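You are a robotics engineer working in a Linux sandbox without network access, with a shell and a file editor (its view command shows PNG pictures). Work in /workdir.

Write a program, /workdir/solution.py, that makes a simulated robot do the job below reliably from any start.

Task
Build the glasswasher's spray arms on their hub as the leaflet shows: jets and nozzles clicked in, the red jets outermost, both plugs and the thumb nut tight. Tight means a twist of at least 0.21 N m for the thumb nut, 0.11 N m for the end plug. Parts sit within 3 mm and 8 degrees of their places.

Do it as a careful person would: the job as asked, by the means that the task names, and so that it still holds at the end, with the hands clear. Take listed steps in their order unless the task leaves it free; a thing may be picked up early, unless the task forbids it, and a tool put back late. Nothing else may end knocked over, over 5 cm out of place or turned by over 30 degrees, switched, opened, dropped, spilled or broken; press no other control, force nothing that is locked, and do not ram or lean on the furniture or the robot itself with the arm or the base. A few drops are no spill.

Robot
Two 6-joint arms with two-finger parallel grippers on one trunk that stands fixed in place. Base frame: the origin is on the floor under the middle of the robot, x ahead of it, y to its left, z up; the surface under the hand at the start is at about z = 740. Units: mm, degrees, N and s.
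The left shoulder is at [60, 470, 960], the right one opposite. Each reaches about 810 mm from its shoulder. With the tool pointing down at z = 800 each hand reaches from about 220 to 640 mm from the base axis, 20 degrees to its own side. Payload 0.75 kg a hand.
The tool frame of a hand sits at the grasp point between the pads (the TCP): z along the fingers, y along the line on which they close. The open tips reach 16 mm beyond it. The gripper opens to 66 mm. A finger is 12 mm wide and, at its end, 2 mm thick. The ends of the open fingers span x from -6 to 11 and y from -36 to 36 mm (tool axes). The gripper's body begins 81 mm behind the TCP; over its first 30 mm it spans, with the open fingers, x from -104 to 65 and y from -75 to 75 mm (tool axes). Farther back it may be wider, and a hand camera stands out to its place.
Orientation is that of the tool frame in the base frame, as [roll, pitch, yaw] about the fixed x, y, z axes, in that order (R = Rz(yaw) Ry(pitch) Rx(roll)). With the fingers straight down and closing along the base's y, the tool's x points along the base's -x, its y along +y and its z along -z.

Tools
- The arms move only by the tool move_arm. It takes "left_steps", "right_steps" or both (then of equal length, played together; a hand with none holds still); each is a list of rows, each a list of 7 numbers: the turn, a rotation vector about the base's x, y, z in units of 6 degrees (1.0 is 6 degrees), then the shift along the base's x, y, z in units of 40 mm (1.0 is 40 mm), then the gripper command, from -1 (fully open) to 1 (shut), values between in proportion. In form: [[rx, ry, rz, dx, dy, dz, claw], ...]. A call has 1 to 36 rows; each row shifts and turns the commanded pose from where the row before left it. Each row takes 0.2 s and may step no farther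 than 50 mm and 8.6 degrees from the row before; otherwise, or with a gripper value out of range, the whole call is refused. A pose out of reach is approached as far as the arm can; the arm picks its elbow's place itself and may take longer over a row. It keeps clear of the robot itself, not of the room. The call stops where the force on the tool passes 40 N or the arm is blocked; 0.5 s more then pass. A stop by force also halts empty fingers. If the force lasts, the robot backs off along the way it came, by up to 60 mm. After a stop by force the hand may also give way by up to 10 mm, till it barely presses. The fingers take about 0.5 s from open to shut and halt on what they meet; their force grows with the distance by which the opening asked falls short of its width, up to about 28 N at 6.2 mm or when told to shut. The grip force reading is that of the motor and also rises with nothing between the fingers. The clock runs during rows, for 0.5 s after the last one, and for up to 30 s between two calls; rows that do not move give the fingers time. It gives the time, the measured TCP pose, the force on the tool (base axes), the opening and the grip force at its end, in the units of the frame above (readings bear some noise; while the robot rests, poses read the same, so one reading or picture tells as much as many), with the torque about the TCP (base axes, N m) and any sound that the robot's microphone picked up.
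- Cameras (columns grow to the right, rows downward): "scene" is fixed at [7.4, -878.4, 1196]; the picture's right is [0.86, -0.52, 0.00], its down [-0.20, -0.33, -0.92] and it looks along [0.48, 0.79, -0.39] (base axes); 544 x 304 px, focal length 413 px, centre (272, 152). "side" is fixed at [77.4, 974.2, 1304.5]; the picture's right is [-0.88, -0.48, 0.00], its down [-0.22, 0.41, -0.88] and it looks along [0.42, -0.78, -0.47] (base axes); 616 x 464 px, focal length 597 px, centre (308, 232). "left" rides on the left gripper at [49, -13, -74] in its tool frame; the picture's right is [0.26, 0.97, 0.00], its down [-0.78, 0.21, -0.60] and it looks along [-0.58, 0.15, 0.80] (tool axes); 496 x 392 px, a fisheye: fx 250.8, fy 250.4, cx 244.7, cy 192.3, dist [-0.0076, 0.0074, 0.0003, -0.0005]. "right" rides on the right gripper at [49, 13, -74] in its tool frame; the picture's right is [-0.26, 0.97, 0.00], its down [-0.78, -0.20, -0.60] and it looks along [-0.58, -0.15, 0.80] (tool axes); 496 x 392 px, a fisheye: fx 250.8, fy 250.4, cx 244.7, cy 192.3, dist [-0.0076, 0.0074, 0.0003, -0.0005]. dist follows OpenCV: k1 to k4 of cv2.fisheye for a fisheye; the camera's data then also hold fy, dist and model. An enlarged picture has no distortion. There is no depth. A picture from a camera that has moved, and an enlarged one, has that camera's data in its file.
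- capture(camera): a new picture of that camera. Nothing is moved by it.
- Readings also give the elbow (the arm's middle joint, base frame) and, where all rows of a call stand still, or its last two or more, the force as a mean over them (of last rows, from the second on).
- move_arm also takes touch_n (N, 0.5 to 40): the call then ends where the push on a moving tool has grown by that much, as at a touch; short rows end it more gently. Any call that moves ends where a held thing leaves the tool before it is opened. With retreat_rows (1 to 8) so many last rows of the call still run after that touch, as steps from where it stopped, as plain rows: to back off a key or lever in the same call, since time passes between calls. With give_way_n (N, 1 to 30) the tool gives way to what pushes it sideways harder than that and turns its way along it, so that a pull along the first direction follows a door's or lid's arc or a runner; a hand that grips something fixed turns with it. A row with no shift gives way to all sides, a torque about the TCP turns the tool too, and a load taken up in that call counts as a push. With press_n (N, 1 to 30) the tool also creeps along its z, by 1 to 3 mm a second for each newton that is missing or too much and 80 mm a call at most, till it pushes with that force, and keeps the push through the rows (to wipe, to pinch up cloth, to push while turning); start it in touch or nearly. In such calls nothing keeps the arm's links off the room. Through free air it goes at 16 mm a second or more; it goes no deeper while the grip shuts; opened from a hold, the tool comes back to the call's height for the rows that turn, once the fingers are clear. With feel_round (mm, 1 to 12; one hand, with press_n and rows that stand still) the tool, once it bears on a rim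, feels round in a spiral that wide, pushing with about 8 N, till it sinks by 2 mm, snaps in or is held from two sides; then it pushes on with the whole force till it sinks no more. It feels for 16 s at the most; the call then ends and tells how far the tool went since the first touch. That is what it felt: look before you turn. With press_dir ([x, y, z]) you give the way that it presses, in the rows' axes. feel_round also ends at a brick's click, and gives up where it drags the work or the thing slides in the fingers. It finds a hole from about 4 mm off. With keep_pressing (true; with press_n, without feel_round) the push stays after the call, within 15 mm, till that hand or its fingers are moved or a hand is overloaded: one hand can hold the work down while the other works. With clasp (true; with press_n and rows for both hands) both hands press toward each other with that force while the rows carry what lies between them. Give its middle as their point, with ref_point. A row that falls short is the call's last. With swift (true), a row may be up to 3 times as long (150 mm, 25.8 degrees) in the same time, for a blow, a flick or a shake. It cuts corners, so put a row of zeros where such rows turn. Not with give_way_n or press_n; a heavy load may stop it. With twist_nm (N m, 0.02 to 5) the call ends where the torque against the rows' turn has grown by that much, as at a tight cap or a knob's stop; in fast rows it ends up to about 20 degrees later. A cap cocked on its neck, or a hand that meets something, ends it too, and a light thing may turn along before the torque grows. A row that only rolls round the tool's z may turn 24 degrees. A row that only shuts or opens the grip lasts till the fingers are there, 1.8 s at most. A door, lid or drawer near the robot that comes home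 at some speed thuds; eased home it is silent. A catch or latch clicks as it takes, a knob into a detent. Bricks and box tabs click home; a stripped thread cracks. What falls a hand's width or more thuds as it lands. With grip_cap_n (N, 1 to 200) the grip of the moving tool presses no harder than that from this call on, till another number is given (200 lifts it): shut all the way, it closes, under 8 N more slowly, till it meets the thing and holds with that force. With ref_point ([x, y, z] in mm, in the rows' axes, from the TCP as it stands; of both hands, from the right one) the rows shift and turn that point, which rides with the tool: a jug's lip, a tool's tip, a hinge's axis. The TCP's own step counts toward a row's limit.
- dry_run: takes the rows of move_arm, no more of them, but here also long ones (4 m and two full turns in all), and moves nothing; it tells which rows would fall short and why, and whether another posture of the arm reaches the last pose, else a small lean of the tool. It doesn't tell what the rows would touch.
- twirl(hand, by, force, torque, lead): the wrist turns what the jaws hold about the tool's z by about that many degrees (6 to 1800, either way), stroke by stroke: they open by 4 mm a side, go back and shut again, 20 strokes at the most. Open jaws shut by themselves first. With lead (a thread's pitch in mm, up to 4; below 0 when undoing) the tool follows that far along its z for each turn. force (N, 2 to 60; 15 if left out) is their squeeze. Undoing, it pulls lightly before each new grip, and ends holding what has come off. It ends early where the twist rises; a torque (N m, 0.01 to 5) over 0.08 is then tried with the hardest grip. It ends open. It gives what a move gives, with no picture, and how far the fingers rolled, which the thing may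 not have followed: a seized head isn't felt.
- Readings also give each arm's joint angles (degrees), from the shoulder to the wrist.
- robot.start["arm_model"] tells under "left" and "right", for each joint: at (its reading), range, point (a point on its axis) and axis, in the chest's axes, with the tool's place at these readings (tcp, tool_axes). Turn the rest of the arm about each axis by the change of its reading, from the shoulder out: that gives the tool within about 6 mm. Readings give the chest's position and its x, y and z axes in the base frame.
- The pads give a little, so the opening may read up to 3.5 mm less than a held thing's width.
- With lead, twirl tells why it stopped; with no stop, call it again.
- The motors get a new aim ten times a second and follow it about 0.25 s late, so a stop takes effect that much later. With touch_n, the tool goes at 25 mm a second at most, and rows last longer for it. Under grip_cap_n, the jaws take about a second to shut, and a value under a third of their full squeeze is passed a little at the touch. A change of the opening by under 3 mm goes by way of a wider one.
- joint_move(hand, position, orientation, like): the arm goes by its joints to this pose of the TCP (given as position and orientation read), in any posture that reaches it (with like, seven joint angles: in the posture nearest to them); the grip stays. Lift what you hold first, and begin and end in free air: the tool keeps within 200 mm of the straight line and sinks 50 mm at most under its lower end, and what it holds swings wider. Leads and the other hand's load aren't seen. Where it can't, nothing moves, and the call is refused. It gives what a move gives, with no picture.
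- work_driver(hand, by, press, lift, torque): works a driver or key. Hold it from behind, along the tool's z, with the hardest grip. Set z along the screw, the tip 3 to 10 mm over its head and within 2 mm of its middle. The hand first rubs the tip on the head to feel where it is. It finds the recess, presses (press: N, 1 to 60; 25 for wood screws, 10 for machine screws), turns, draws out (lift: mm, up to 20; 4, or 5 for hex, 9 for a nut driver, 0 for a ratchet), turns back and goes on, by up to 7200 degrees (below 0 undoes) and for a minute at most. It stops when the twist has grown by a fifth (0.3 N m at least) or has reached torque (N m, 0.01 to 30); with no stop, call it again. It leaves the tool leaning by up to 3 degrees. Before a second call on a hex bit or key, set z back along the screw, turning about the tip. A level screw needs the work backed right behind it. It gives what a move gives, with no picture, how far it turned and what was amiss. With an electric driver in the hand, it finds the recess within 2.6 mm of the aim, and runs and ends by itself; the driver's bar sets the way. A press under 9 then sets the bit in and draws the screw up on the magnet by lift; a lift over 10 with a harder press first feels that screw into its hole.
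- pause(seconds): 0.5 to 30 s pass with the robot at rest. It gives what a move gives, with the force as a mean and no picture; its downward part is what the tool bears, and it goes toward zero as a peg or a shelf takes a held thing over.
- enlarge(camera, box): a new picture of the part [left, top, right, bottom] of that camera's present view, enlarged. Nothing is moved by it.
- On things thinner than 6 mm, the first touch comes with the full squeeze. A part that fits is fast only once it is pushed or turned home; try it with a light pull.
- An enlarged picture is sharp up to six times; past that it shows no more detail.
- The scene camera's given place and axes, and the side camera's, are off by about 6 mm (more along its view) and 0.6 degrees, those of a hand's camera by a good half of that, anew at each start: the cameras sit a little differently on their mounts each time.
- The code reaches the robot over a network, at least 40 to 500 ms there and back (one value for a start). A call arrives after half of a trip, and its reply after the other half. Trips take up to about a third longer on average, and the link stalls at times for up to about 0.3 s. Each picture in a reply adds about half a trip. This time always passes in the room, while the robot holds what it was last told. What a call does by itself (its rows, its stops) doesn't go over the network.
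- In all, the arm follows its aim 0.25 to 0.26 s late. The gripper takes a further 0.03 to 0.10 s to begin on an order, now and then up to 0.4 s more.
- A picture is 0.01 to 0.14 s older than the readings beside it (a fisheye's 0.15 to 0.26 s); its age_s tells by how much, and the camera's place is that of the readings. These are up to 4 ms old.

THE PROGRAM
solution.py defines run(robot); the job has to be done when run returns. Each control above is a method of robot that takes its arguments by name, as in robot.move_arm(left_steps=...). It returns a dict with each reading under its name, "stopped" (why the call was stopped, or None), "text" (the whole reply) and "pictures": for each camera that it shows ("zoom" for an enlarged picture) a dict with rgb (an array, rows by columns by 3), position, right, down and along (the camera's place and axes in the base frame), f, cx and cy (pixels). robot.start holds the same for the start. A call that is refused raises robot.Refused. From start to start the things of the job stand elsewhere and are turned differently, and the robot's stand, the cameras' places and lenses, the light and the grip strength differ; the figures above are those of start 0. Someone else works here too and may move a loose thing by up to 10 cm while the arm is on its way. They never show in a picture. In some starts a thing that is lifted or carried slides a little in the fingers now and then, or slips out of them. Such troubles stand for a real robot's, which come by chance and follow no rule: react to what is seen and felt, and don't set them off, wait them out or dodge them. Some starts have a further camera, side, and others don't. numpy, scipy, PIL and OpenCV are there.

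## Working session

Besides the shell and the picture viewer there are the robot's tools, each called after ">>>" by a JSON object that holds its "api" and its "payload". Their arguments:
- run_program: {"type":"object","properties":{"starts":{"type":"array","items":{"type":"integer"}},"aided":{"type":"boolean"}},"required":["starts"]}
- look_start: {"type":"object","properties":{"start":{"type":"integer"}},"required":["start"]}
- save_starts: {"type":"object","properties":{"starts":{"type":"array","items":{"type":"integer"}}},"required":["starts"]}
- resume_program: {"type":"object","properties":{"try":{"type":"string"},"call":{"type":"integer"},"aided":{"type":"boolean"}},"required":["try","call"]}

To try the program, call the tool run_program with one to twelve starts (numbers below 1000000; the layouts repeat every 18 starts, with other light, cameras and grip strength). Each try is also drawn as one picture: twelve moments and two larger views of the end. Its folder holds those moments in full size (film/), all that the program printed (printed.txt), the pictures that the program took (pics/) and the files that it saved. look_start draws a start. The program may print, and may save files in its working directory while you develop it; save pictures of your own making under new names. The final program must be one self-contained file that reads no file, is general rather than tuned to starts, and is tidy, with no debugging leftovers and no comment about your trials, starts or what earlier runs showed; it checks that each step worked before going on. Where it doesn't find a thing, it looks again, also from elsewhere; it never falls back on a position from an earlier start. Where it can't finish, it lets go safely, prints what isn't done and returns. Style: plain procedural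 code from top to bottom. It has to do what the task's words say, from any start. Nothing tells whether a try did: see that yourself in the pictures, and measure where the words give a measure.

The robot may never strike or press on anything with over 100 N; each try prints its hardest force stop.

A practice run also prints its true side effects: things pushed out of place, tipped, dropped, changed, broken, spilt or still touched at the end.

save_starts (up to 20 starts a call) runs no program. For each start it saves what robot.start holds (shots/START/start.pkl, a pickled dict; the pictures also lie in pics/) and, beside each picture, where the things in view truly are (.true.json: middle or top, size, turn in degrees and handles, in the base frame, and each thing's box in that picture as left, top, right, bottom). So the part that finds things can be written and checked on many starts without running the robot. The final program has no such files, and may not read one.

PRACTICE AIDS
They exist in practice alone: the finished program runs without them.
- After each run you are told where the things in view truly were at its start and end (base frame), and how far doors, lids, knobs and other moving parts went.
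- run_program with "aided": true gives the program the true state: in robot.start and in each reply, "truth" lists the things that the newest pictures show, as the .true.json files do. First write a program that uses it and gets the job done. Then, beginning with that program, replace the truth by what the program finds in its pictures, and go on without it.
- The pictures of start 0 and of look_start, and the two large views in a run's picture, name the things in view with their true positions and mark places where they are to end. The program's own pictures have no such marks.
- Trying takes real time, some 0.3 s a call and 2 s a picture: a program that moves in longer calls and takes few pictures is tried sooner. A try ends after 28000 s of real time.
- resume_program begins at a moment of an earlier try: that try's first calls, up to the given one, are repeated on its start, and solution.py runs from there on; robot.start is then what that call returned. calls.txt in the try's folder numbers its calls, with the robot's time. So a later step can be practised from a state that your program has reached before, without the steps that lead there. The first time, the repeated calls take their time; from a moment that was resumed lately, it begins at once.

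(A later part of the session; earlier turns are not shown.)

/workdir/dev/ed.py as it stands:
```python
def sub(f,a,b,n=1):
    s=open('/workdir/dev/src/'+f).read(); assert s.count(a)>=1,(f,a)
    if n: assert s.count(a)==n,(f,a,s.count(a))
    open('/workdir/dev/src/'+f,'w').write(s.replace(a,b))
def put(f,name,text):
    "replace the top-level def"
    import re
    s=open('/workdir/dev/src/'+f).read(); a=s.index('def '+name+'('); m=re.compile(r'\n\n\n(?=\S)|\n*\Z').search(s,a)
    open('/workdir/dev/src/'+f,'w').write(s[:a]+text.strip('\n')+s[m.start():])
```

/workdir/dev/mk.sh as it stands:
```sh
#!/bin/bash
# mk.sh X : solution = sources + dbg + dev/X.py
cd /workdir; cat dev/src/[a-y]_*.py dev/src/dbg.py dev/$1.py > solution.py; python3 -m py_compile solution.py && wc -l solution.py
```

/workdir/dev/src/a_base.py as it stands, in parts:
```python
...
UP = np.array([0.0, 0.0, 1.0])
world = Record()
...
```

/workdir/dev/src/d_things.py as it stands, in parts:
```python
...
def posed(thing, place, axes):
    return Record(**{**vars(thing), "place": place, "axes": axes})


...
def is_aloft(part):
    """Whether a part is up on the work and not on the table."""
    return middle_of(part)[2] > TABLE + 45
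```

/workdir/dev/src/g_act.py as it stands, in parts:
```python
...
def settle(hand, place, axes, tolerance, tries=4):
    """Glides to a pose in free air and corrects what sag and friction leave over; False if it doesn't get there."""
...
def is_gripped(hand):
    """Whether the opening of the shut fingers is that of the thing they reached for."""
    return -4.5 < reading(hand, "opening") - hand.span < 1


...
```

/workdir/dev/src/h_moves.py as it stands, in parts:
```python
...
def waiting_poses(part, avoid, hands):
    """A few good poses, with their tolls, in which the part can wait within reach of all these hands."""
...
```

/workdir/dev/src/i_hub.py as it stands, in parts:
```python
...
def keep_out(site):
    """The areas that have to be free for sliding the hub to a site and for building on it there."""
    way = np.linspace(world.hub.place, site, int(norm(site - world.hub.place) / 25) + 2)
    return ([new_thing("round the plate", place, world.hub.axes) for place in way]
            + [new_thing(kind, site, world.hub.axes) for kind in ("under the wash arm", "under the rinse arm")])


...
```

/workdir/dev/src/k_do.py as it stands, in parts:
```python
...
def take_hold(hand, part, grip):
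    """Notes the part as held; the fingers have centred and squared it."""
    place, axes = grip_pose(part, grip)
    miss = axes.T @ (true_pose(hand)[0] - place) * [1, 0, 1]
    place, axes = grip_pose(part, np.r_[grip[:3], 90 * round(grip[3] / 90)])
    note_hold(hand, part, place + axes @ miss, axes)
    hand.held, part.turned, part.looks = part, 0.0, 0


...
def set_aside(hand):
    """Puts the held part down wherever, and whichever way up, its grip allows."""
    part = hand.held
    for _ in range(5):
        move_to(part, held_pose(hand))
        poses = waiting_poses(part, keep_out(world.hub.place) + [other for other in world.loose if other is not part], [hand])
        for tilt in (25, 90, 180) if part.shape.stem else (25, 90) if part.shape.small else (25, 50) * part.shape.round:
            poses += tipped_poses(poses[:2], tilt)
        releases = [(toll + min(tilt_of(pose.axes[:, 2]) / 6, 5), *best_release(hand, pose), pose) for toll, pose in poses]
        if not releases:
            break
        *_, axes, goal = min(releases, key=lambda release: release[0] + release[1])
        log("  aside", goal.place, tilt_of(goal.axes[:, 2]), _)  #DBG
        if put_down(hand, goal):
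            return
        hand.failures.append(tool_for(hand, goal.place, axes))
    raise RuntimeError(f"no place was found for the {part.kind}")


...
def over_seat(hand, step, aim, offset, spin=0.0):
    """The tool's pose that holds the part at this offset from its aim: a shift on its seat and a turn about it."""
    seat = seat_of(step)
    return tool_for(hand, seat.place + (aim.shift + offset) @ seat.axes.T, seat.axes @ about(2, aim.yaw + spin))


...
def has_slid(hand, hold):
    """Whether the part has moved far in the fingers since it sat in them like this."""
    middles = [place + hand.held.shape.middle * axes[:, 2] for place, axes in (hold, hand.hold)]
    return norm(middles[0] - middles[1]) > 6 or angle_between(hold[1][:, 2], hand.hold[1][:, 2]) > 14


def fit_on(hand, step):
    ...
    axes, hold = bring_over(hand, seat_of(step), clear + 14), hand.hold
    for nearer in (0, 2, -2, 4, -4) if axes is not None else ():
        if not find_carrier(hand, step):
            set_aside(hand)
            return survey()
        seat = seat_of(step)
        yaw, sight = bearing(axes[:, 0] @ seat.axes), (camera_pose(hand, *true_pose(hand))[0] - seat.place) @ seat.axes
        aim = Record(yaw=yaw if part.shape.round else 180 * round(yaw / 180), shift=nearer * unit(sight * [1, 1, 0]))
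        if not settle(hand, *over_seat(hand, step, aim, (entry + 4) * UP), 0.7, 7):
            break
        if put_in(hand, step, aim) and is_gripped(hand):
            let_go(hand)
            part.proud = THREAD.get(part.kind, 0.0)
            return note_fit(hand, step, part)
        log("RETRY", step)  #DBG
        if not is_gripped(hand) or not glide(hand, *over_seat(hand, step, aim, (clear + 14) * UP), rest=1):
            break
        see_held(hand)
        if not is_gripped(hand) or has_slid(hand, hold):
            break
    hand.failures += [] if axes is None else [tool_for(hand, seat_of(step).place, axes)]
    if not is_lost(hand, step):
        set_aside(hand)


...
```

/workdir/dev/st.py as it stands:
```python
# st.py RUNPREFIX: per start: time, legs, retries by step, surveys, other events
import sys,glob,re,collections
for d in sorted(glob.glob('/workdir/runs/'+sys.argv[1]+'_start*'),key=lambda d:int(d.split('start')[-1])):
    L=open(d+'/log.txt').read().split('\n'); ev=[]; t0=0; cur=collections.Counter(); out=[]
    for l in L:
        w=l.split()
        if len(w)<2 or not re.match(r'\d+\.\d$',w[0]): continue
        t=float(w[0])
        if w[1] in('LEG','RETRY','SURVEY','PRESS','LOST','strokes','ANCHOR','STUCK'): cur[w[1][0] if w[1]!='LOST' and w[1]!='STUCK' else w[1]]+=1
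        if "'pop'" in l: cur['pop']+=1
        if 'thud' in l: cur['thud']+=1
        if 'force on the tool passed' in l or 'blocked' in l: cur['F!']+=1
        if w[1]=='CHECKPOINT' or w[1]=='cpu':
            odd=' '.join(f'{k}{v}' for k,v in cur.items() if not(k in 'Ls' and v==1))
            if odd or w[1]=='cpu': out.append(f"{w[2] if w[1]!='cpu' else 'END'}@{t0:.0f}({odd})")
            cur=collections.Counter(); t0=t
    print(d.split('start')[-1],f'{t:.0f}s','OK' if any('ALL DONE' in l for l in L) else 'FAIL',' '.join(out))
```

>>> {"api": "run_program", "payload": {"starts": [54,55,56,57,65,66,67,68,69,70,71,76]}}

```text
start 54: the program ran to its end; ended at 1646 s after 918 calls; force stops 0; side effects: none; picture: runs/036_start54/film.png
truly, at the start (base frame, mm): spray arm hub middle [501.0, 114.0, 816.0], turned 77.0 degrees; scrap screen middle [551.0, -278.0, 757.0], turned -90.0 degrees; bearing ring middle [695.0, 560.0, 746.0], turned -22.0 degrees; wash arm middle [509.0, 306.0, 759.0], turned -1.0 degrees; spacer sleeve middle [344.0, 477.0, 761.0], turned -119.0 degrees; rinse arm middle [511.0, 381.0, 756.0], turned -91.0 degrees; thrust washer middle [339.0, 149.0, 744.0], turned 96.0 degrees; thumb nut middle [268.0, -390.0, 750.0], turned 133.0 degrees; wash jet middle [581.0, -59.0, 751.0], turned 150.0 degrees; wash jet middle [322.0, -77.0, 751.0], turned -138.0 degrees; wash jet middle [276.0, 37.0, 751.0], turned 13.0 degrees; wash jet middle [321.0, 4.0, 751.0], turned 120.0 degrees; drive jet middle [481.0, -471.0, 751.0], turned -5.0 degrees; drive jet middle [599.0, -106.0, 751.0], turned -171.0 degrees; end plug middle [414.0, -117.0, 756.0], turned 150.0 degrees; end plug middle [522.0, -437.0, 756.0],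 turned 15.0 degrees
truly, at the end (base frame, mm): spray arm hub middle [452.0, 127.0, 816.0], turned 75.0 degrees; scrap screen middle [452.0, 127.0, 766.0], turned -112.0 degrees; bearing ring middle [451.0, 127.0, 801.0], turned -75.0 degrees; wash arm middle [451.0, 127.0, 818.0], turned 73.0 degrees; spacer sleeve middle [451.0, 127.0, 842.0], turned -146.0 degrees; rinse arm middle [452.0, 127.0, 863.0], turned -103.0 degrees; thrust washer middle [451.0, 127.0, 875.0], turned 171.0 degrees; thumb nut middle [452.0, 127.0, 889.0], turned 59.0 degrees; wash jet middle [475.0, 203.0, 831.0], turned -165.0 degrees; wash jet middle [428.0, 50.0, 831.0], turned -148.0 degrees; wash jet middle [465.0, 172.0, 831.0], turned 44.0 degrees; wash jet middle [438.0, 81.0, 831.0], turned 91.0 degrees; drive jet middle [419.0, 19.0, 831.0], turned 14.0 degrees; drive jet middle [484.0, 234.0, 831.0], turned -81.0 degrees; end plug middle [405.0, -29.0, 835.0], turned 170.0 degrees; end plug middle [498.0, 282.0, 835.0], turned 141.0 degrees
ALL DONE

start 55: the program ran to its end; ended at 1634 s after 820 calls; force stops 0; side effects: none; picture: runs/036_start55/film.png
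truly, at the start (base frame, mm): spray arm hub middle [545.0, 0.0, 816.0], turned -90.0 degrees; scrap screen middle [605.0, -370.0, 757.0], turned -90.0 degrees; bearing ring middle [623.0, 162.0, 746.0], turned 68.0 degrees; wash arm middle [540.0, 265.0, 759.0], turned 0.0 degrees; spacer sleeve middle [539.0, 140.0, 753.0], turned -57.0 degrees; rinse arm middle [540.0, 340.0, 756.0], turned -90.0 degrees; thrust washer middle [339.0, 200.0, 744.0], turned 75.0 degrees; thumb nut middle [582.0, -507.0, 750.0], turned 11.0 degrees; wash jet middle [367.0, -259.0, 755.0], turned 58.0 degrees; wash jet middle [432.0, -148.0, 751.0], turned 72.0 degrees; wash jet middle [337.0, -393.0, 751.0], turned 15.0 degrees; wash jet middle [367.0, -309.0, 755.0], turned 89.0 degrees; drive jet middle [575.0, -191.0, 751.0], turned -94.0 degrees; drive jet middle [379.0, -44.0, 751.0], turned 122.0 degrees; end plug middle [525.0, -183.0, 756.0], turned 77.0 degrees; end plug middle [546.0, -271.0, 760.0], turned -11.0 degrees
truly, at the end (base frame, mm): spray arm hub middle [398.0, 51.0, 816.0], turned -96.0 degrees; scrap screen middle [398.0, 51.0, 766.0], turned -72.0 degrees; bearing ring middle [398.0, 51.0, 801.0], turned 38.0 degrees; wash arm middle [398.0, 51.0, 818.0], turned -97.0 degrees; spacer sleeve middle [397.0, 51.0, 842.0], turned -86.0 degrees; rinse arm middle [398.0, 51.0, 863.0], turned -94.0 degrees; thrust washer middle [397.0, 51.0, 875.0], turned 107.0 degrees; thumb nut middle [398.0, 51.0, 889.0], turned 119.0 degrees; wash jet middle [408.0, 130.0, 831.0], turned -168.0 degrees; wash jet middle [392.0, 3.0, 831.0], turned 26.0 degrees; wash jet middle [387.0, -28.0, 831.0], turned 67.0 degrees; wash jet middle [404.0, 98.0, 831.0], turned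 -153.0 degrees; drive jet middle [412.0, 162.0, 831.0], turned -41.0 degrees; drive jet middle [383.0, -60.0, 831.0], turned 130.0 degrees; end plug middle [419.0, 212.0, 835.0], turned 71.0 degrees; end plug middle [377.0, -110.0, 835.0], turned 30.0 degrees
ALL DONE

start 56: the program ran to its end; ended at 1473 s after 854 calls; force stops 0; side effects: none; picture: runs/036_start56/film.png
truly, at the start (base frame, mm): spray arm hub middle [557.0, -203.0, 816.0], turned 8.0 degrees; scrap screen middle [555.0, -520.0, 757.0], turned -90.0 degrees; bearing ring middle [465.0, 20.0, 746.0], turned -133.0 degrees; wash arm middle [490.0, 115.0, 759.0], turned 0.0 degrees; spacer sleeve middle [574.0, 253.0, 761.0], turned 111.0 degrees; rinse arm middle [490.0, 190.0, 756.0], turned -90.0 degrees; thrust washer middle [392.0, 352.0, 744.0], turned 5.0 degrees; thumb nut middle [358.0, -336.0, 750.0], turned 18.0 degrees; wash jet middle [663.0, -351.0, 751.0], turned -156.0 degrees; wash jet middle [316.0, -114.0, 751.0], turned -143.0 degrees; wash jet middle [287.0, -400.0, 751.0], turned 2.0 degrees; wash jet middle [362.0, -667.0, 751.0], turned -152.0 degrees; drive jet middle [643.0, -402.0, 751.0], turned -15.0 degrees; drive jet middle [549.0, -334.0, 751.0], turned 127.0 degrees; end plug middle [316.0, -648.0, 756.0], turned 168.0 degrees; end plug middle [495.0, -404.0, 760.0], turned -77.0 degrees
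truly, at the end (base frame, mm): spray arm hub middle [400.0, -228.0, 816.0], turned 11.0 degrees; scrap screen middle [400.0, -228.0, 766.0], turned -152.0 degrees; bearing ring middle [400.0, -228.0, 801.0], turned -103.0 degrees; wash arm middle [400.0, -228.0, 818.0], turned 9.0 degrees; spacer sleeve middle [400.0, -228.0, 842.0], turned 62.0 degrees; rinse arm middle [400.0, -228.0, 863.0], turned 12.0 degrees; thrust washer middle [399.0, -228.0, 875.0], turned -116.0 degrees; thumb nut middle [400.0, -228.0, 889.0], turned -10.0 degrees; wash jet middle [479.0, -216.0, 831.0], turned -45.0 degrees; wash jet middle [352.0, -235.0, 831.0], turned -153.0 degrees; wash jet middle [320.0, -240.0, 831.0], turned 45.0 degrees; wash jet middle [447.0, -221.0, 831.0], turned -84.0 degrees; drive jet middle [510.0, -211.0, 831.0], turned 18.0 degrees; drive jet middle [289.0, -244.0, 831.0], turned 159.0 degrees; end plug middle [560.0, -204.0, 835.0], turned -113.0 degrees; end plug middle [239.0, -252.0, 835.0], turned -26.0 degrees
ALL DONE

start 57: the program ran to its end; ended at 1723 s after 922 calls; force stops 0; side effects: none; picture: runs/036_start57/film.png
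truly, at the start (base frame, mm): spray arm hub middle [457.0, 28.0, 816.0], turned -83.0 degrees; scrap screen middle [555.0, -320.0, 757.0], turned -90.0 degrees; bearing ring middle [526.0, 448.0, 754.0], turned 5.0 degrees; wash arm middle [490.0, 315.0, 759.0], turned 0.0 degrees; spacer sleeve middle [565.0, 181.0, 753.0], turned -173.0 degrees; rinse arm middle [479.0, 596.0, 748.0], turned 90.0 degrees; thrust washer middle [634.0, 374.0, 752.0], turned -97.0 degrees; thumb nut middle [635.0, 63.0, 750.0], turned -61.0 degrees; wash jet middle [532.0, -417.0, 749.0], turned 133.0 degrees; wash jet middle [671.0, -273.0, 751.0], turned 140.0 degrees; wash jet middle [523.0, -129.0, 751.0], turned -150.0 degrees; wash jet middle [281.0, -341.0, 751.0], turned 102.0 degrees; drive jet middle [438.0, -439.0, 751.0], turned 24.0 degrees; drive jet middle [421.0, -132.0, 751.0], turned 73.0 degrees; end plug middle [294.0, -101.0, 756.0], turned 71.0 degrees; end plug middle [312.0, -186.0, 760.0], turned -100.0 degrees
truly, at the end (base frame, mm): spray arm hub middle [423.0, 62.0, 816.0], turned -82.0 degrees; scrap screen middle [423.0, 62.0, 766.0], turned 11.0 degrees; bearing ring middle [423.0, 62.0, 801.0], turned -46.0 degrees; wash arm middle [423.0, 62.0, 818.0], turned -82.0 degrees; spacer sleeve middle [423.0, 62.0, 842.0], turned 144.0 degrees; rinse arm middle [423.0, 62.0, 863.0], turned 100.0 degrees; thrust washer middle [423.0, 63.0, 875.0], turned -62.0 degrees; thumb nut middle [423.0, 62.0, 889.0], turned -89.0 degrees; wash jet middle [411.0, 142.0, 831.0], turned 110.0 degrees; wash jet middle [416.0, 110.0, 831.0], turned -115.0 degrees; wash jet middle [430.0, 15.0, 831.0], turned 170.0 degrees; wash jet middle [434.0, -17.0, 831.0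], turned 15.0 degrees; drive jet middle [406.0, 173.0, 831.0], turned 104.0 degrees; drive jet middle [439.0, -48.0, 831.0], turned 75.0 degrees; end plug middle [446.0, -98.0, 835.0], turned 72.0 degrees; end plug middle [399.0, 223.0, 835.0], turned -104.0 degrees
ALL DONE

start 65: the program ran to its end; ended at 1706 s after 1052 calls; force stops 0; side effects: none; picture: runs/036_start65/film.png
truly, at the start (base frame, mm): spray arm hub middle [568.0, 61.0, 816.0], turned -123.0 degrees; scrap screen middle [555.0, -270.0, 757.0], turned -90.0 degrees; bearing ring middle [633.0, 236.0, 746.0], turned 73.0 degrees; wash arm middle [355.0, 97.0, 751.0], turned 88.0 degrees; spacer sleeve middle [461.0, 273.0, 753.0], turned 118.0 degrees; rinse arm middle [486.0, 466.0, 756.0], turned 91.0 degrees; thrust washer middle [566.0, 219.0, 744.0], turned 86.0 degrees; thumb nut middle [597.0, -144.0, 754.0], turned 49.0 degrees; wash jet middle [281.0, -268.0, 751.0], turned -134.0 degrees; wash jet middle [483.0, -354.0, 751.0], turned -151.0 degrees; wash jet middle [436.0, -127.0, 756.0], turned -81.0 degrees; wash jet middle [718.0, -162.0, 751.0], turned -65.0 degrees; drive jet middle [411.0, -442.0, 751.0], turned -88.0 degrees; drive jet middle [307.0, -374.0, 751.0], turned -15.0 degrees; end plug middle [311.0, -226.0, 760.0], turned 159.0 degrees; end plug middle [292.0, -30.0, 756.0], turned -116.0 degrees
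truly, at the end (base frame, mm): spray arm hub middle [407.0, 114.0, 816.0], turned -117.0 degrees; scrap screen middle [407.0, 114.0, 766.0], turned -5.0 degrees; bearing ring middle [407.0, 114.0, 801.0], turned 52.0 degrees; wash arm middle [407.0, 114.0, 818.0], turned 63.0 degrees; spacer sleeve middle [407.0, 114.0, 842.0], turned 93.0 degrees; rinse arm middle [407.0, 114.0, 863.0], turned 63.0 degrees; thrust washer middle [407.0, 114.0, 875.0], turned 58.0 degrees; thumb nut middle [407.0, 114.0, 889.0], turned 55.0 degrees; wash jet middle [371.0, 43.0, 831.0], turned 137.0 degrees; wash jet middle [429.0, 157.0, 831.0], turned 174.0 degrees; wash jet middle [385.0, 71.0, 831.0], turned -98.0 degrees; wash jet middle [443.0, 185.0, 831.0], turned 52.0 degrees; drive jet middle [357.0, 14.0, 831.0], turned -27.0 degrees; drive jet middle [457.0, 214.0, 831.0], turned -61.0 degrees; end plug middle [480.0, 259.0, 835.0], turned -162.0 degrees; end plug middle [334.0, -31.0, 835.0], turned -114.0 degrees
ALL DONE

start 66: the program ran to its end; ended at 1767 s after 962 calls; force stops 0; side effects: none; picture: runs/036_start66/film.png
truly, at the start (base frame, mm): spray arm hub middle [495.0, 150.0, 816.0], turned -90.0 degrees; scrap screen middle [555.0, -220.0, 757.0], turned -90.0 degrees; bearing ring middle [671.0, 549.0, 754.0], turned -163.0 degrees; wash arm middle [498.0, 399.0, 759.0], turned -6.0 degrees; spacer sleeve middle [456.0, 293.0, 753.0], turned 136.0 degrees; rinse arm middle [505.0, 474.0, 756.0], turned -96.0 degrees; thrust washer middle [502.0, 682.0, 744.0], turned -59.0 degrees; thumb nut middle [660.0, -119.0, 750.0], turned -28.0 degrees; wash jet middle [313.0, -176.0, 755.0], turned -15.0 degrees; wash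 jet middle [540.0, -13.0, 751.0], turned 132.0 degrees; wash jet middle [287.0, 50.0, 751.0], turned 149.0 degrees; wash jet middle [393.0, 45.0, 751.0], turned 126.0 degrees; drive jet middle [348.0, 74.0, 751.0], turned -33.0 degrees; drive jet middle [333.0, 22.0, 751.0], turned -48.0 degrees; end plug middle [578.0, -344.0, 752.0], turned -8.0 degrees; end plug middle [440.0, -361.0, 756.0], turned -136.0 degrees
truly, at the end (base frame, mm): spray arm hub middle [380.0, 159.0, 816.0], turned -95.0 degrees; scrap screen middle [380.0, 159.0, 766.0], turned -103.0 degrees; bearing ring middle [379.0, 160.0, 801.0], turned 83.0 degrees; wash arm middle [379.0, 159.0, 818.0], turned -96.0 degrees; spacer sleeve middle [380.0, 159.0, 842.0], turned 118.0 degrees; rinse arm middle [380.0, 160.0, 863.0], turned -93.0 degrees; thrust washer middle [379.0, 160.0, 875.0], turned -125.0 degrees; thumb nut middle [380.0, 159.0, 889.0], turned 33.0 degrees; wash jet middle [387.0, 239.0, 831.0], turned -46.0 degrees; wash jet middle [384.0, 207.0, 831.0], turned 106.0 degrees; wash jet middle [372.0, 80.0, 831.0], turned 102.0 degrees; wash jet middle [375.0, 112.0, 831.0], turned 128.0 degrees; drive jet middle [368.0, 48.0, 831.0], turned -40.0 degrees; drive jet middle [390.0, 271.0, 831.0], turned 76.0 degrees; end plug middle [395.0, 321.0, 835.0], turned -68.0 degrees; end plug middle [364.0, -2.0, 835.0], turned -76.0 degrees
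ALL DONE

start 67: the program ran to its end; ended at 1785 s after 1115 calls; force stops 0; side effects: none; picture: runs/036_start67/film.png
truly, at the start (base frame, mm): spray arm hub middle [556.0, 146.0, 816.0], turned -126.0 degrees; scrap screen middle [605.0, -270.0, 757.0], turned -90.0 degrees; bearing ring middle [505.0, 631.0, 746.0], turned -14.0 degrees; wash arm middle [515.0, 358.0, 759.0], turned 0.0 degrees; spacer sleeve middle [483.0, 482.0, 761.0], turned 168.0 degrees; rinse arm middle [515.0, 433.0, 756.0], turned -90.0 degrees; thrust washer middle [580.0, 530.0, 752.0], turned -105.0 degrees; thumb nut middle [632.0, -28.0, 750.0], turned -12.0 degrees; wash jet middle [321.0, -307.0, 751.0], turned -45.0 degrees; wash jet middle [658.0, -128.0, 755.0], turned 101.0 degrees; wash jet middle [412.0, 93.0, 751.0], turned 13.0 degrees; wash jet middle [400.0, -80.0, 751.0], turned -24.0 degrees; drive jet middle [458.0, -447.0, 751.0], turned 63.0 degrees; drive jet middle [371.0, 91.0, 751.0], turned -139.0 degrees; end plug middle [326.0, -255.0, 756.0], turned -136.0 degrees; end plug middle [345.0, -409.0, 756.0], turned -91.0 degrees
truly, at the end (base frame, mm): spray arm hub middle [452.0, 171.0, 816.0], turned -128.0 degrees; scrap screen middle [453.0, 170.0, 766.0], turned -8.0 degrees; bearing ring middle [452.0, 171.0, 801.0], turned -74.0 degrees; wash arm middle [452.0, 171.0, 818.0], turned 52.0 degrees; spacer sleeve middle [452.0, 171.0, 842.0], turned 129.0 degrees; rinse arm middle [452.0, 171.0, 863.0], turned -129.0 degrees; thrust washer middle [452.0, 171.0, 875.0], turned 131.0 degrees; thumb nut middle [452.0, 171.0, 889.0], turned 14.0 degrees; wash jet middle [403.0, 108.0, 831.0], turned 62.0 degrees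; wash jet middle [501.0, 234.0, 831.0], turned 170.0 degrees; wash jet middle [422.0, 133.0, 831.0], turned 22.0 degrees; wash jet middle [481.0, 208.0, 831.0], turned -41.0 degrees; drive jet middle [521.0, 259.0, 831.0], turned 160.0 degrees; drive jet middle [383.0, 82.0, 831.0], turned -135.0 degrees; end plug middle [352.0, 43.0, 835.0], turned -53.0 degrees; end plug middle [552.0, 298.0, 835.0], turned -150.0 degrees
ALL DONE

start 68: the program ran to its end; ended at 375 s after 228 calls; force stops 0; side effects: sa wash is still touched; picture: runs/036_start68/film.png
truly, at the start (base frame, mm): spray arm hub middle [534.0, 27.0, 816.0], turned 4.0 degrees; scrap screen middle [555.0, -420.0, 757.0], turned -90.0 degrees; bearing ring middle [601.0, 450.0, 746.0], turned -108.0 degrees; wash arm middle [515.0, 189.0, 759.0], turned 0.0 degrees; spacer sleeve middle [663.0, 336.0, 761.0], turned 112.0 degrees; rinse arm middle [515.0, 264.0, 756.0], turned -90.0 degrees; thrust washer middle [315.0, 94.0, 744.0], turned -156.0 degrees; thumb nut middle [320.0, -581.0, 750.0], turned -144.0 degrees; wash jet middle [394.0, -13.0, 751.0], turned -83.0 degrees; wash jet middle [633.0, -134.0, 751.0], turned -116.0 degrees; wash jet middle [374.0, -275.0, 756.0], turned 9.0 degrees; wash jet middle [567.0, -177.0, 751.0], turned 50.0 degrees; drive jet middle [648.0, -222.0, 751.0], turned -136.0 degrees; drive jet middle [273.0, -418.0, 751.0], turned 52.0 degrees; end plug middle [366.0, -223.0, 756.0], turned 122.0 degrees; end plug middle [276.0, -362.0, 756.0], turned -47.0 degrees
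truly, at the end (base frame, mm): spray arm hub middle [390.0, -121.0, 816.0], turned 6.0 degrees; scrap screen middle [390.0, -122.0, 766.0], turned -43.0 degrees; bearing ring middle [390.0, -121.0, 801.0], turned -121.0 degrees; wash arm middle [388.0, -118.0, 884.0], turned 7.0 degrees; spacer sleeve middle [663.0, 336.0, 761.0], turned 112.0 degrees; rinse arm middle [515.0, 264.0, 756.0], turned -90.0 degrees; thrust washer middle [315.0, 94.0, 744.0], turned -156.0 degrees; thumb nut middle [320.0, -581.0, 750.0], turned -144.0 degrees; wash jet middle [309.0, 43.0, 751.0], turned -65.0 degrees; wash jet middle [633.0, -134.0, 751.0], turned -116.0 degrees; wash jet middle [541.0, -224.0, 751.0], turned -51.0 degrees; wash jet middle [567.0, -177.0, 751.0], turned 50.0 degrees; drive jet middle [648.0, -222.0, 751.0], turned -136.0 degrees; drive jet middle [273.0, -418.0, 751.0], turned 52.0 degrees; end plug middle [513.0, -314.0, 760.0], turned 103.0 degrees; end plug middle [276.0, -362.0, 756.0], turned -47.0 degrees
e None)
    ~~~~~~~~~^^^^^^^^^^^^^^^^^^^^^^^^^^^^^^^^^^^^^^^^^
  File "solution.py", line 2209, in carry_out
    fit_on(hand, step)
    ~~~~~~^^^^^^^^^^^^
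  File "solution.py", line 2170, in fit_on
    set_aside(hand)
    ~~~~~~~~~^^^^^^
  File "solution.py", line 1919, in set_aside
    raise RuntimeError(f"no place was found for the {part.kind}")
RuntimeError: no place was found for the wash arm

start 69: the program ran to its end; ended at 1451 s after 881 calls; force stops 0; side effects: none; picture: runs/036_start69/film.png
truly, at the start (base frame, mm): spray arm hub middle [448.0, -51.0, 816.0], turned -162.0 degrees; scrap screen middle [547.0, -433.0, 757.0], turned 8.0 degrees; bearing ring middle [488.0, 86.0, 746.0], turned 178.0 degrees; wash arm middle [494.0, 265.0, 759.0], turned 6.0 degrees; spacer sleeve middle [407.0, 92.0, 753.0], turned 102.0 degrees; rinse arm middle [486.0, 339.0, 756.0], turned -84.0 degrees; thrust washer middle [344.0, 413.0, 752.0], turned 87.0 degrees; thumb nut middle [649.0, -74.0, 750.0], turned -16.0 degrees; wash jet middle [445.0, -277.0, 756.0], turned 158.0 degrees; wash jet middle [592.0, -220.0, 751.0], turned -107.0 degrees; wash jet middle [287.0, -372.0, 751.0], turned -1.0 degrees; wash jet middle [596.0, -142.0, 751.0], turned 15.0 degrees; drive jet middle [458.0, -227.0, 751.0], turned 65.0 degrees; drive jet middle [572.0, -549.0, 751.0], turned -121.0 degrees; end plug middle [386.0, -188.0, 756.0], turned 129.0 degrees; end plug middle [662.0, -354.0, 756.0], turned -34.0 degrees
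truly, at the end (base frame, mm): spray arm hub middle [392.0, 89.0, 816.0], turned -159.0 degrees; scrap screen middle [392.0, 89.0, 766.0], turned 113.0 degrees; bearing ring middle [392.0, 89.0, 801.0], turned 166.0 degrees; wash arm middle [392.0, 89.0, 818.0], turned 21.0 degrees; spacer sleeve middle [392.0, 88.0, 842.0], turned 98.0 degrees; rinse arm middle [392.0, 89.0, 863.0], turned -160.0 degrees; thrust washer middle [392.0, 89.0, 875.0], turned 48.0 degrees; thumb nut middle [392.0, 89.0, 889.0], turned 16.0 degrees; wash jet middle [317.0, 60.0, 831.0], turned 129.0 degrees; wash jet middle [347.0, 71.0, 831.0], turned -67.0 degrees; wash jet middle [466.0, 118.0, 831.0], turned 34.0 degrees; wash jet middle [437.0, 106.0, 831.0], turned -22.0 degrees; drive jet middle [496.0, 129.0, 831.0], turned 111.0 degrees; drive jet middle [287.0, 48.0, 831.0], turned -45.0 degrees; end plug middle [241.0, 30.0, 835.0], turned -179.0 degrees; end plug middle [543.0, 147.0, 835.0], turned 11.0 degrees
ALL DONE

start 70: the program ran to its end; ended at 1441 s after 846 calls; force stops 0; side effects: none; picture: runs/036_start70/film.png
truly, at the start (base frame, mm): spray arm hub middle [471.0, -297.0, 816.0], turned -119.0 degrees; scrap screen middle [555.0, -620.0, 757.0], turned -90.0 degrees; bearing ring middle [436.0, -8.0, 754.0], turned 172.0 degrees; wash arm middle [516.0, -104.0, 751.0], turned -173.0 degrees; spacer sleeve middle [389.0, 240.0, 753.0], turned -44.0 degrees; rinse arm middle [465.0, 89.0, 756.0], turned -90.0 degrees; thrust washer middle [609.0, 262.0, 744.0], turned -128.0 degrees; thumb nut middle [593.0, -500.0, 754.0], turned -71.0 degrees; wash jet middle [640.0, -493.0, 751.0], turned 138.0 degrees; wash jet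 middle [348.0, -782.0, 751.0], turned 101.0 degrees; wash jet middle [559.0, -446.0, 751.0], turned 154.0 degrees; wash jet middle [519.0, -726.0, 751.0], turned -13.0 degrees; drive jet middle [427.0, -453.0, 751.0], turned -111.0 degrees; drive jet middle [434.0, -730.0, 751.0], turned -74.0 degrees; end plug middle [284.0, -372.0, 756.0], turned -118.0 degrees; end plug middle [281.0, -430.0, 756.0], turned 164.0 degrees
truly, at the end (base frame, mm): spray arm hub middle [471.0, -297.0, 816.0], turned -119.0 degrees; scrap screen middle [471.0, -297.0, 766.0], turned -39.0 degrees; bearing ring middle [471.0, -297.0, 801.0], turned 112.0 degrees; wash arm middle [471.0, -297.0, 818.0], turned -118.0 degrees; spacer sleeve middle [471.0, -297.0, 842.0], turned -102.0 degrees; rinse arm middle [471.0, -297.0, 863.0], turned -119.0 degrees; thrust washer middle [471.0, -297.0, 875.0], turned 100.0 degrees; thumb nut middle [471.0, -297.0, 889.0], turned -46.0 degrees; wash jet middle [493.0, -255.0, 831.0], turned -176.0 degrees; wash jet middle [508.0, -226.0, 831.0], turned -42.0 degrees; wash jet middle [434.0, -368.0, 831.0], turned -178.0 degrees; wash jet middle [449.0, -340.0, 831.0], turned 32.0 degrees; drive jet middle [419.0, -396.0, 831.0], turned 177.0 degrees; drive jet middle [523.0, -198.0, 831.0], turned 42.0 degrees; end plug middle [396.0, -441.0, 835.0], turned -121.0 degrees; end plug middle [546.0, -154.0, 835.0], turned -96.0 degrees
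ALL DONE

start 71: the program ran to its end; ended at 1537 s after 808 calls; force stops 0; side effects: none; picture: runs/036_start71/film.png
truly, at the start (base frame, mm): spray arm hub middle [562.0, -186.0, 816.0], turned 109.0 degrees; scrap screen middle [555.0, -520.0, 757.0], turned -90.0 degrees; bearing ring middle [484.0, 20.0, 746.0], turned 43.0 degrees; wash arm middle [490.0, 115.0, 759.0], turned 0.0 degrees; spacer sleeve middle [461.0, 354.0, 753.0], turned 129.0 degrees; rinse arm middle [490.0, 190.0, 756.0], turned -90.0 degrees; thrust washer middle [523.0, 365.0, 744.0], turned 32.0 degrees; thumb nut middle [403.0, -656.0, 750.0], turned 59.0 degrees; wash jet middle [422.0, -320.0, 751.0], turned -167.0 degrees; wash jet middle [484.0, -378.0, 755.0], turned 109.0 degrees; wash jet middle [556.0, -632.0, 751.0], turned -39.0 degrees; wash jet middle [592.0, -409.0, 755.0], turned -153.0 degrees; drive jet middle [312.0, -185.0, 751.0], turned -105.0 degrees; drive jet middle [381.0, -327.0, 751.0], turned -116.0 degrees; end plug middle [329.0, -324.0, 756.0], turned -4.0 degrees; end plug middle [475.0, -656.0, 756.0], turned -84.0 degrees
truly, at the end (base frame, mm): spray arm hub middle [501.0, -219.0, 816.0], turned 108.0 degrees; scrap screen middle [501.0, -219.0, 766.0], turned -59.0 degrees; bearing ring middle [501.0, -219.0, 801.0], turned 40.0 degrees; wash arm middle [501.0, -219.0, 818.0], turned 106.0 degrees; spacer sleeve middle [501.0, -219.0, 842.0], turned 48.0 degrees; rinse arm middle [501.0, -219.0, 863.0], turned 108.0 degrees; thrust washer middle [501.0, -219.0, 875.0], turned -64.0 degrees; thumb nut middle [501.0, -219.0, 889.0], turned 114.0 degrees; wash jet middle [523.0, -296.0, 831.0], turned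 -114.0 degrees; wash jet middle [479.0, -142.0, 831.0], turned 166.0 degrees; wash jet middle [514.0, -265.0, 831.0], turned 31.0 degrees; wash jet middle [488.0, -173.0, 831.0], turned -101.0 degrees; drive jet middle [532.0, -327.0, 831.0], turned -136.0 degrees; drive jet middle [470.0, -112.0, 831.0], turned -108.0 degrees; end plug middle [457.0, -63.0, 835.0], turned 30.0 degrees; end plug middle [546.0, -375.0, 835.0], turned -32.0 degrees
ALL DONE

start 76: the program ran to its end; ended at 1686 s after 1109 calls; force stops 0; side effects: none; picture: runs/036_start76/film.png
truly, at the start (base frame, mm): spray arm hub middle [501.0, 55.0, 816.0], turned -92.0 degrees; scrap screen middle [555.0, -320.0, 757.0], turned -90.0 degrees; bearing ring middle [667.0, 342.0, 754.0], turned -31.0 degrees; wash arm middle [645.0, 62.0, 751.0], turned -89.0 degrees; spacer sleeve middle [400.0, 354.0, 761.0], turned 5.0 degrees; rinse arm middle [478.0, 509.0, 756.0], turned 81.0 degrees; thrust washer middle [345.0, 129.0, 744.0], turned -180.0 degrees; thumb nut middle [406.0, -116.0, 750.0], turned 36.0 degrees; wash jet middle [599.0, -206.0, 755.0], turned 126.0 degrees; wash jet middle [331.0, 7.0, 751.0], turned 123.0 degrees; wash jet middle [335.0, -77.0, 751.0], turned -13.0 degrees; wash jet middle [398.0, 53.0, 751.0], turned 64.0 degrees; drive jet middle [382.0, 6.0, 751.0], turned 116.0 degrees; drive jet middle [271.0, -335.0, 751.0], turned -29.0 degrees; end plug middle [277.0, -405.0, 756.0], turned -52.0 degrees; end plug middle [352.0, -132.0, 752.0], turned -170.0 degrees
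truly, at the end (base frame, mm): spray arm hub middle [398.0, 96.0, 816.0], turned -84.0 degrees; scrap screen middle [398.0, 95.0, 766.0], turned -91.0 degrees; bearing ring middle [398.0, 96.0, 801.0], turned -65.0 degrees; wash arm middle [398.0, 96.0, 818.0], turned -82.0 degrees; spacer sleeve middle [397.0, 96.0, 842.0], turned -20.0 degrees; rinse arm middle [398.0, 96.0, 863.0], turned 96.0 degrees; thrust washer middle [307.0, 256.0, 744.0], turned -176.0 degrees; thumb nut middle [511.0, -120.0, 750.0], turned 24.0 degrees; wash jet middle [386.0, 175.0, 831.0], turned 179.0 degrees; wash jet middle [405.0, 48.0, 831.0], turned 118.0 degrees; wash jet middle [409.0, 17.0, 831.0], turned -16.0 degrees; wash jet middle [391.0, 143.0, 831.0], turned 65.0 degrees; drive jet middle [414.0, -15.0, 831.0], turned 68.0 degrees; drive jet middle [382.0, 207.0, 831.0], turned 79.0 degrees; end plug middle [421.0, -65.0, 835.0], turned 5.0 degrees; end plug middle [375.0, 256.0, 835.0], turned 85.0 degrees
le "solution.py", line 2467, in main
    build()
    ~~~~~^^
  File "solution.py", line 2375, in build
    note_setback(f"part {step + 1}, a {STEPS[step][0]}, could not be fitted", 24)
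    ~~~~~~~~~~~~^^^^^^^^^^^^^^^^^^^^^^^^^^^^^^^^^^^^^^^^^^^^^^^^^^^^^^^^^^^^^^^^^
  File "solution.py", line 146, in note_setback
    raise RuntimeError(trouble)
RuntimeError: part 17, a nozzle, could not be fitted
```

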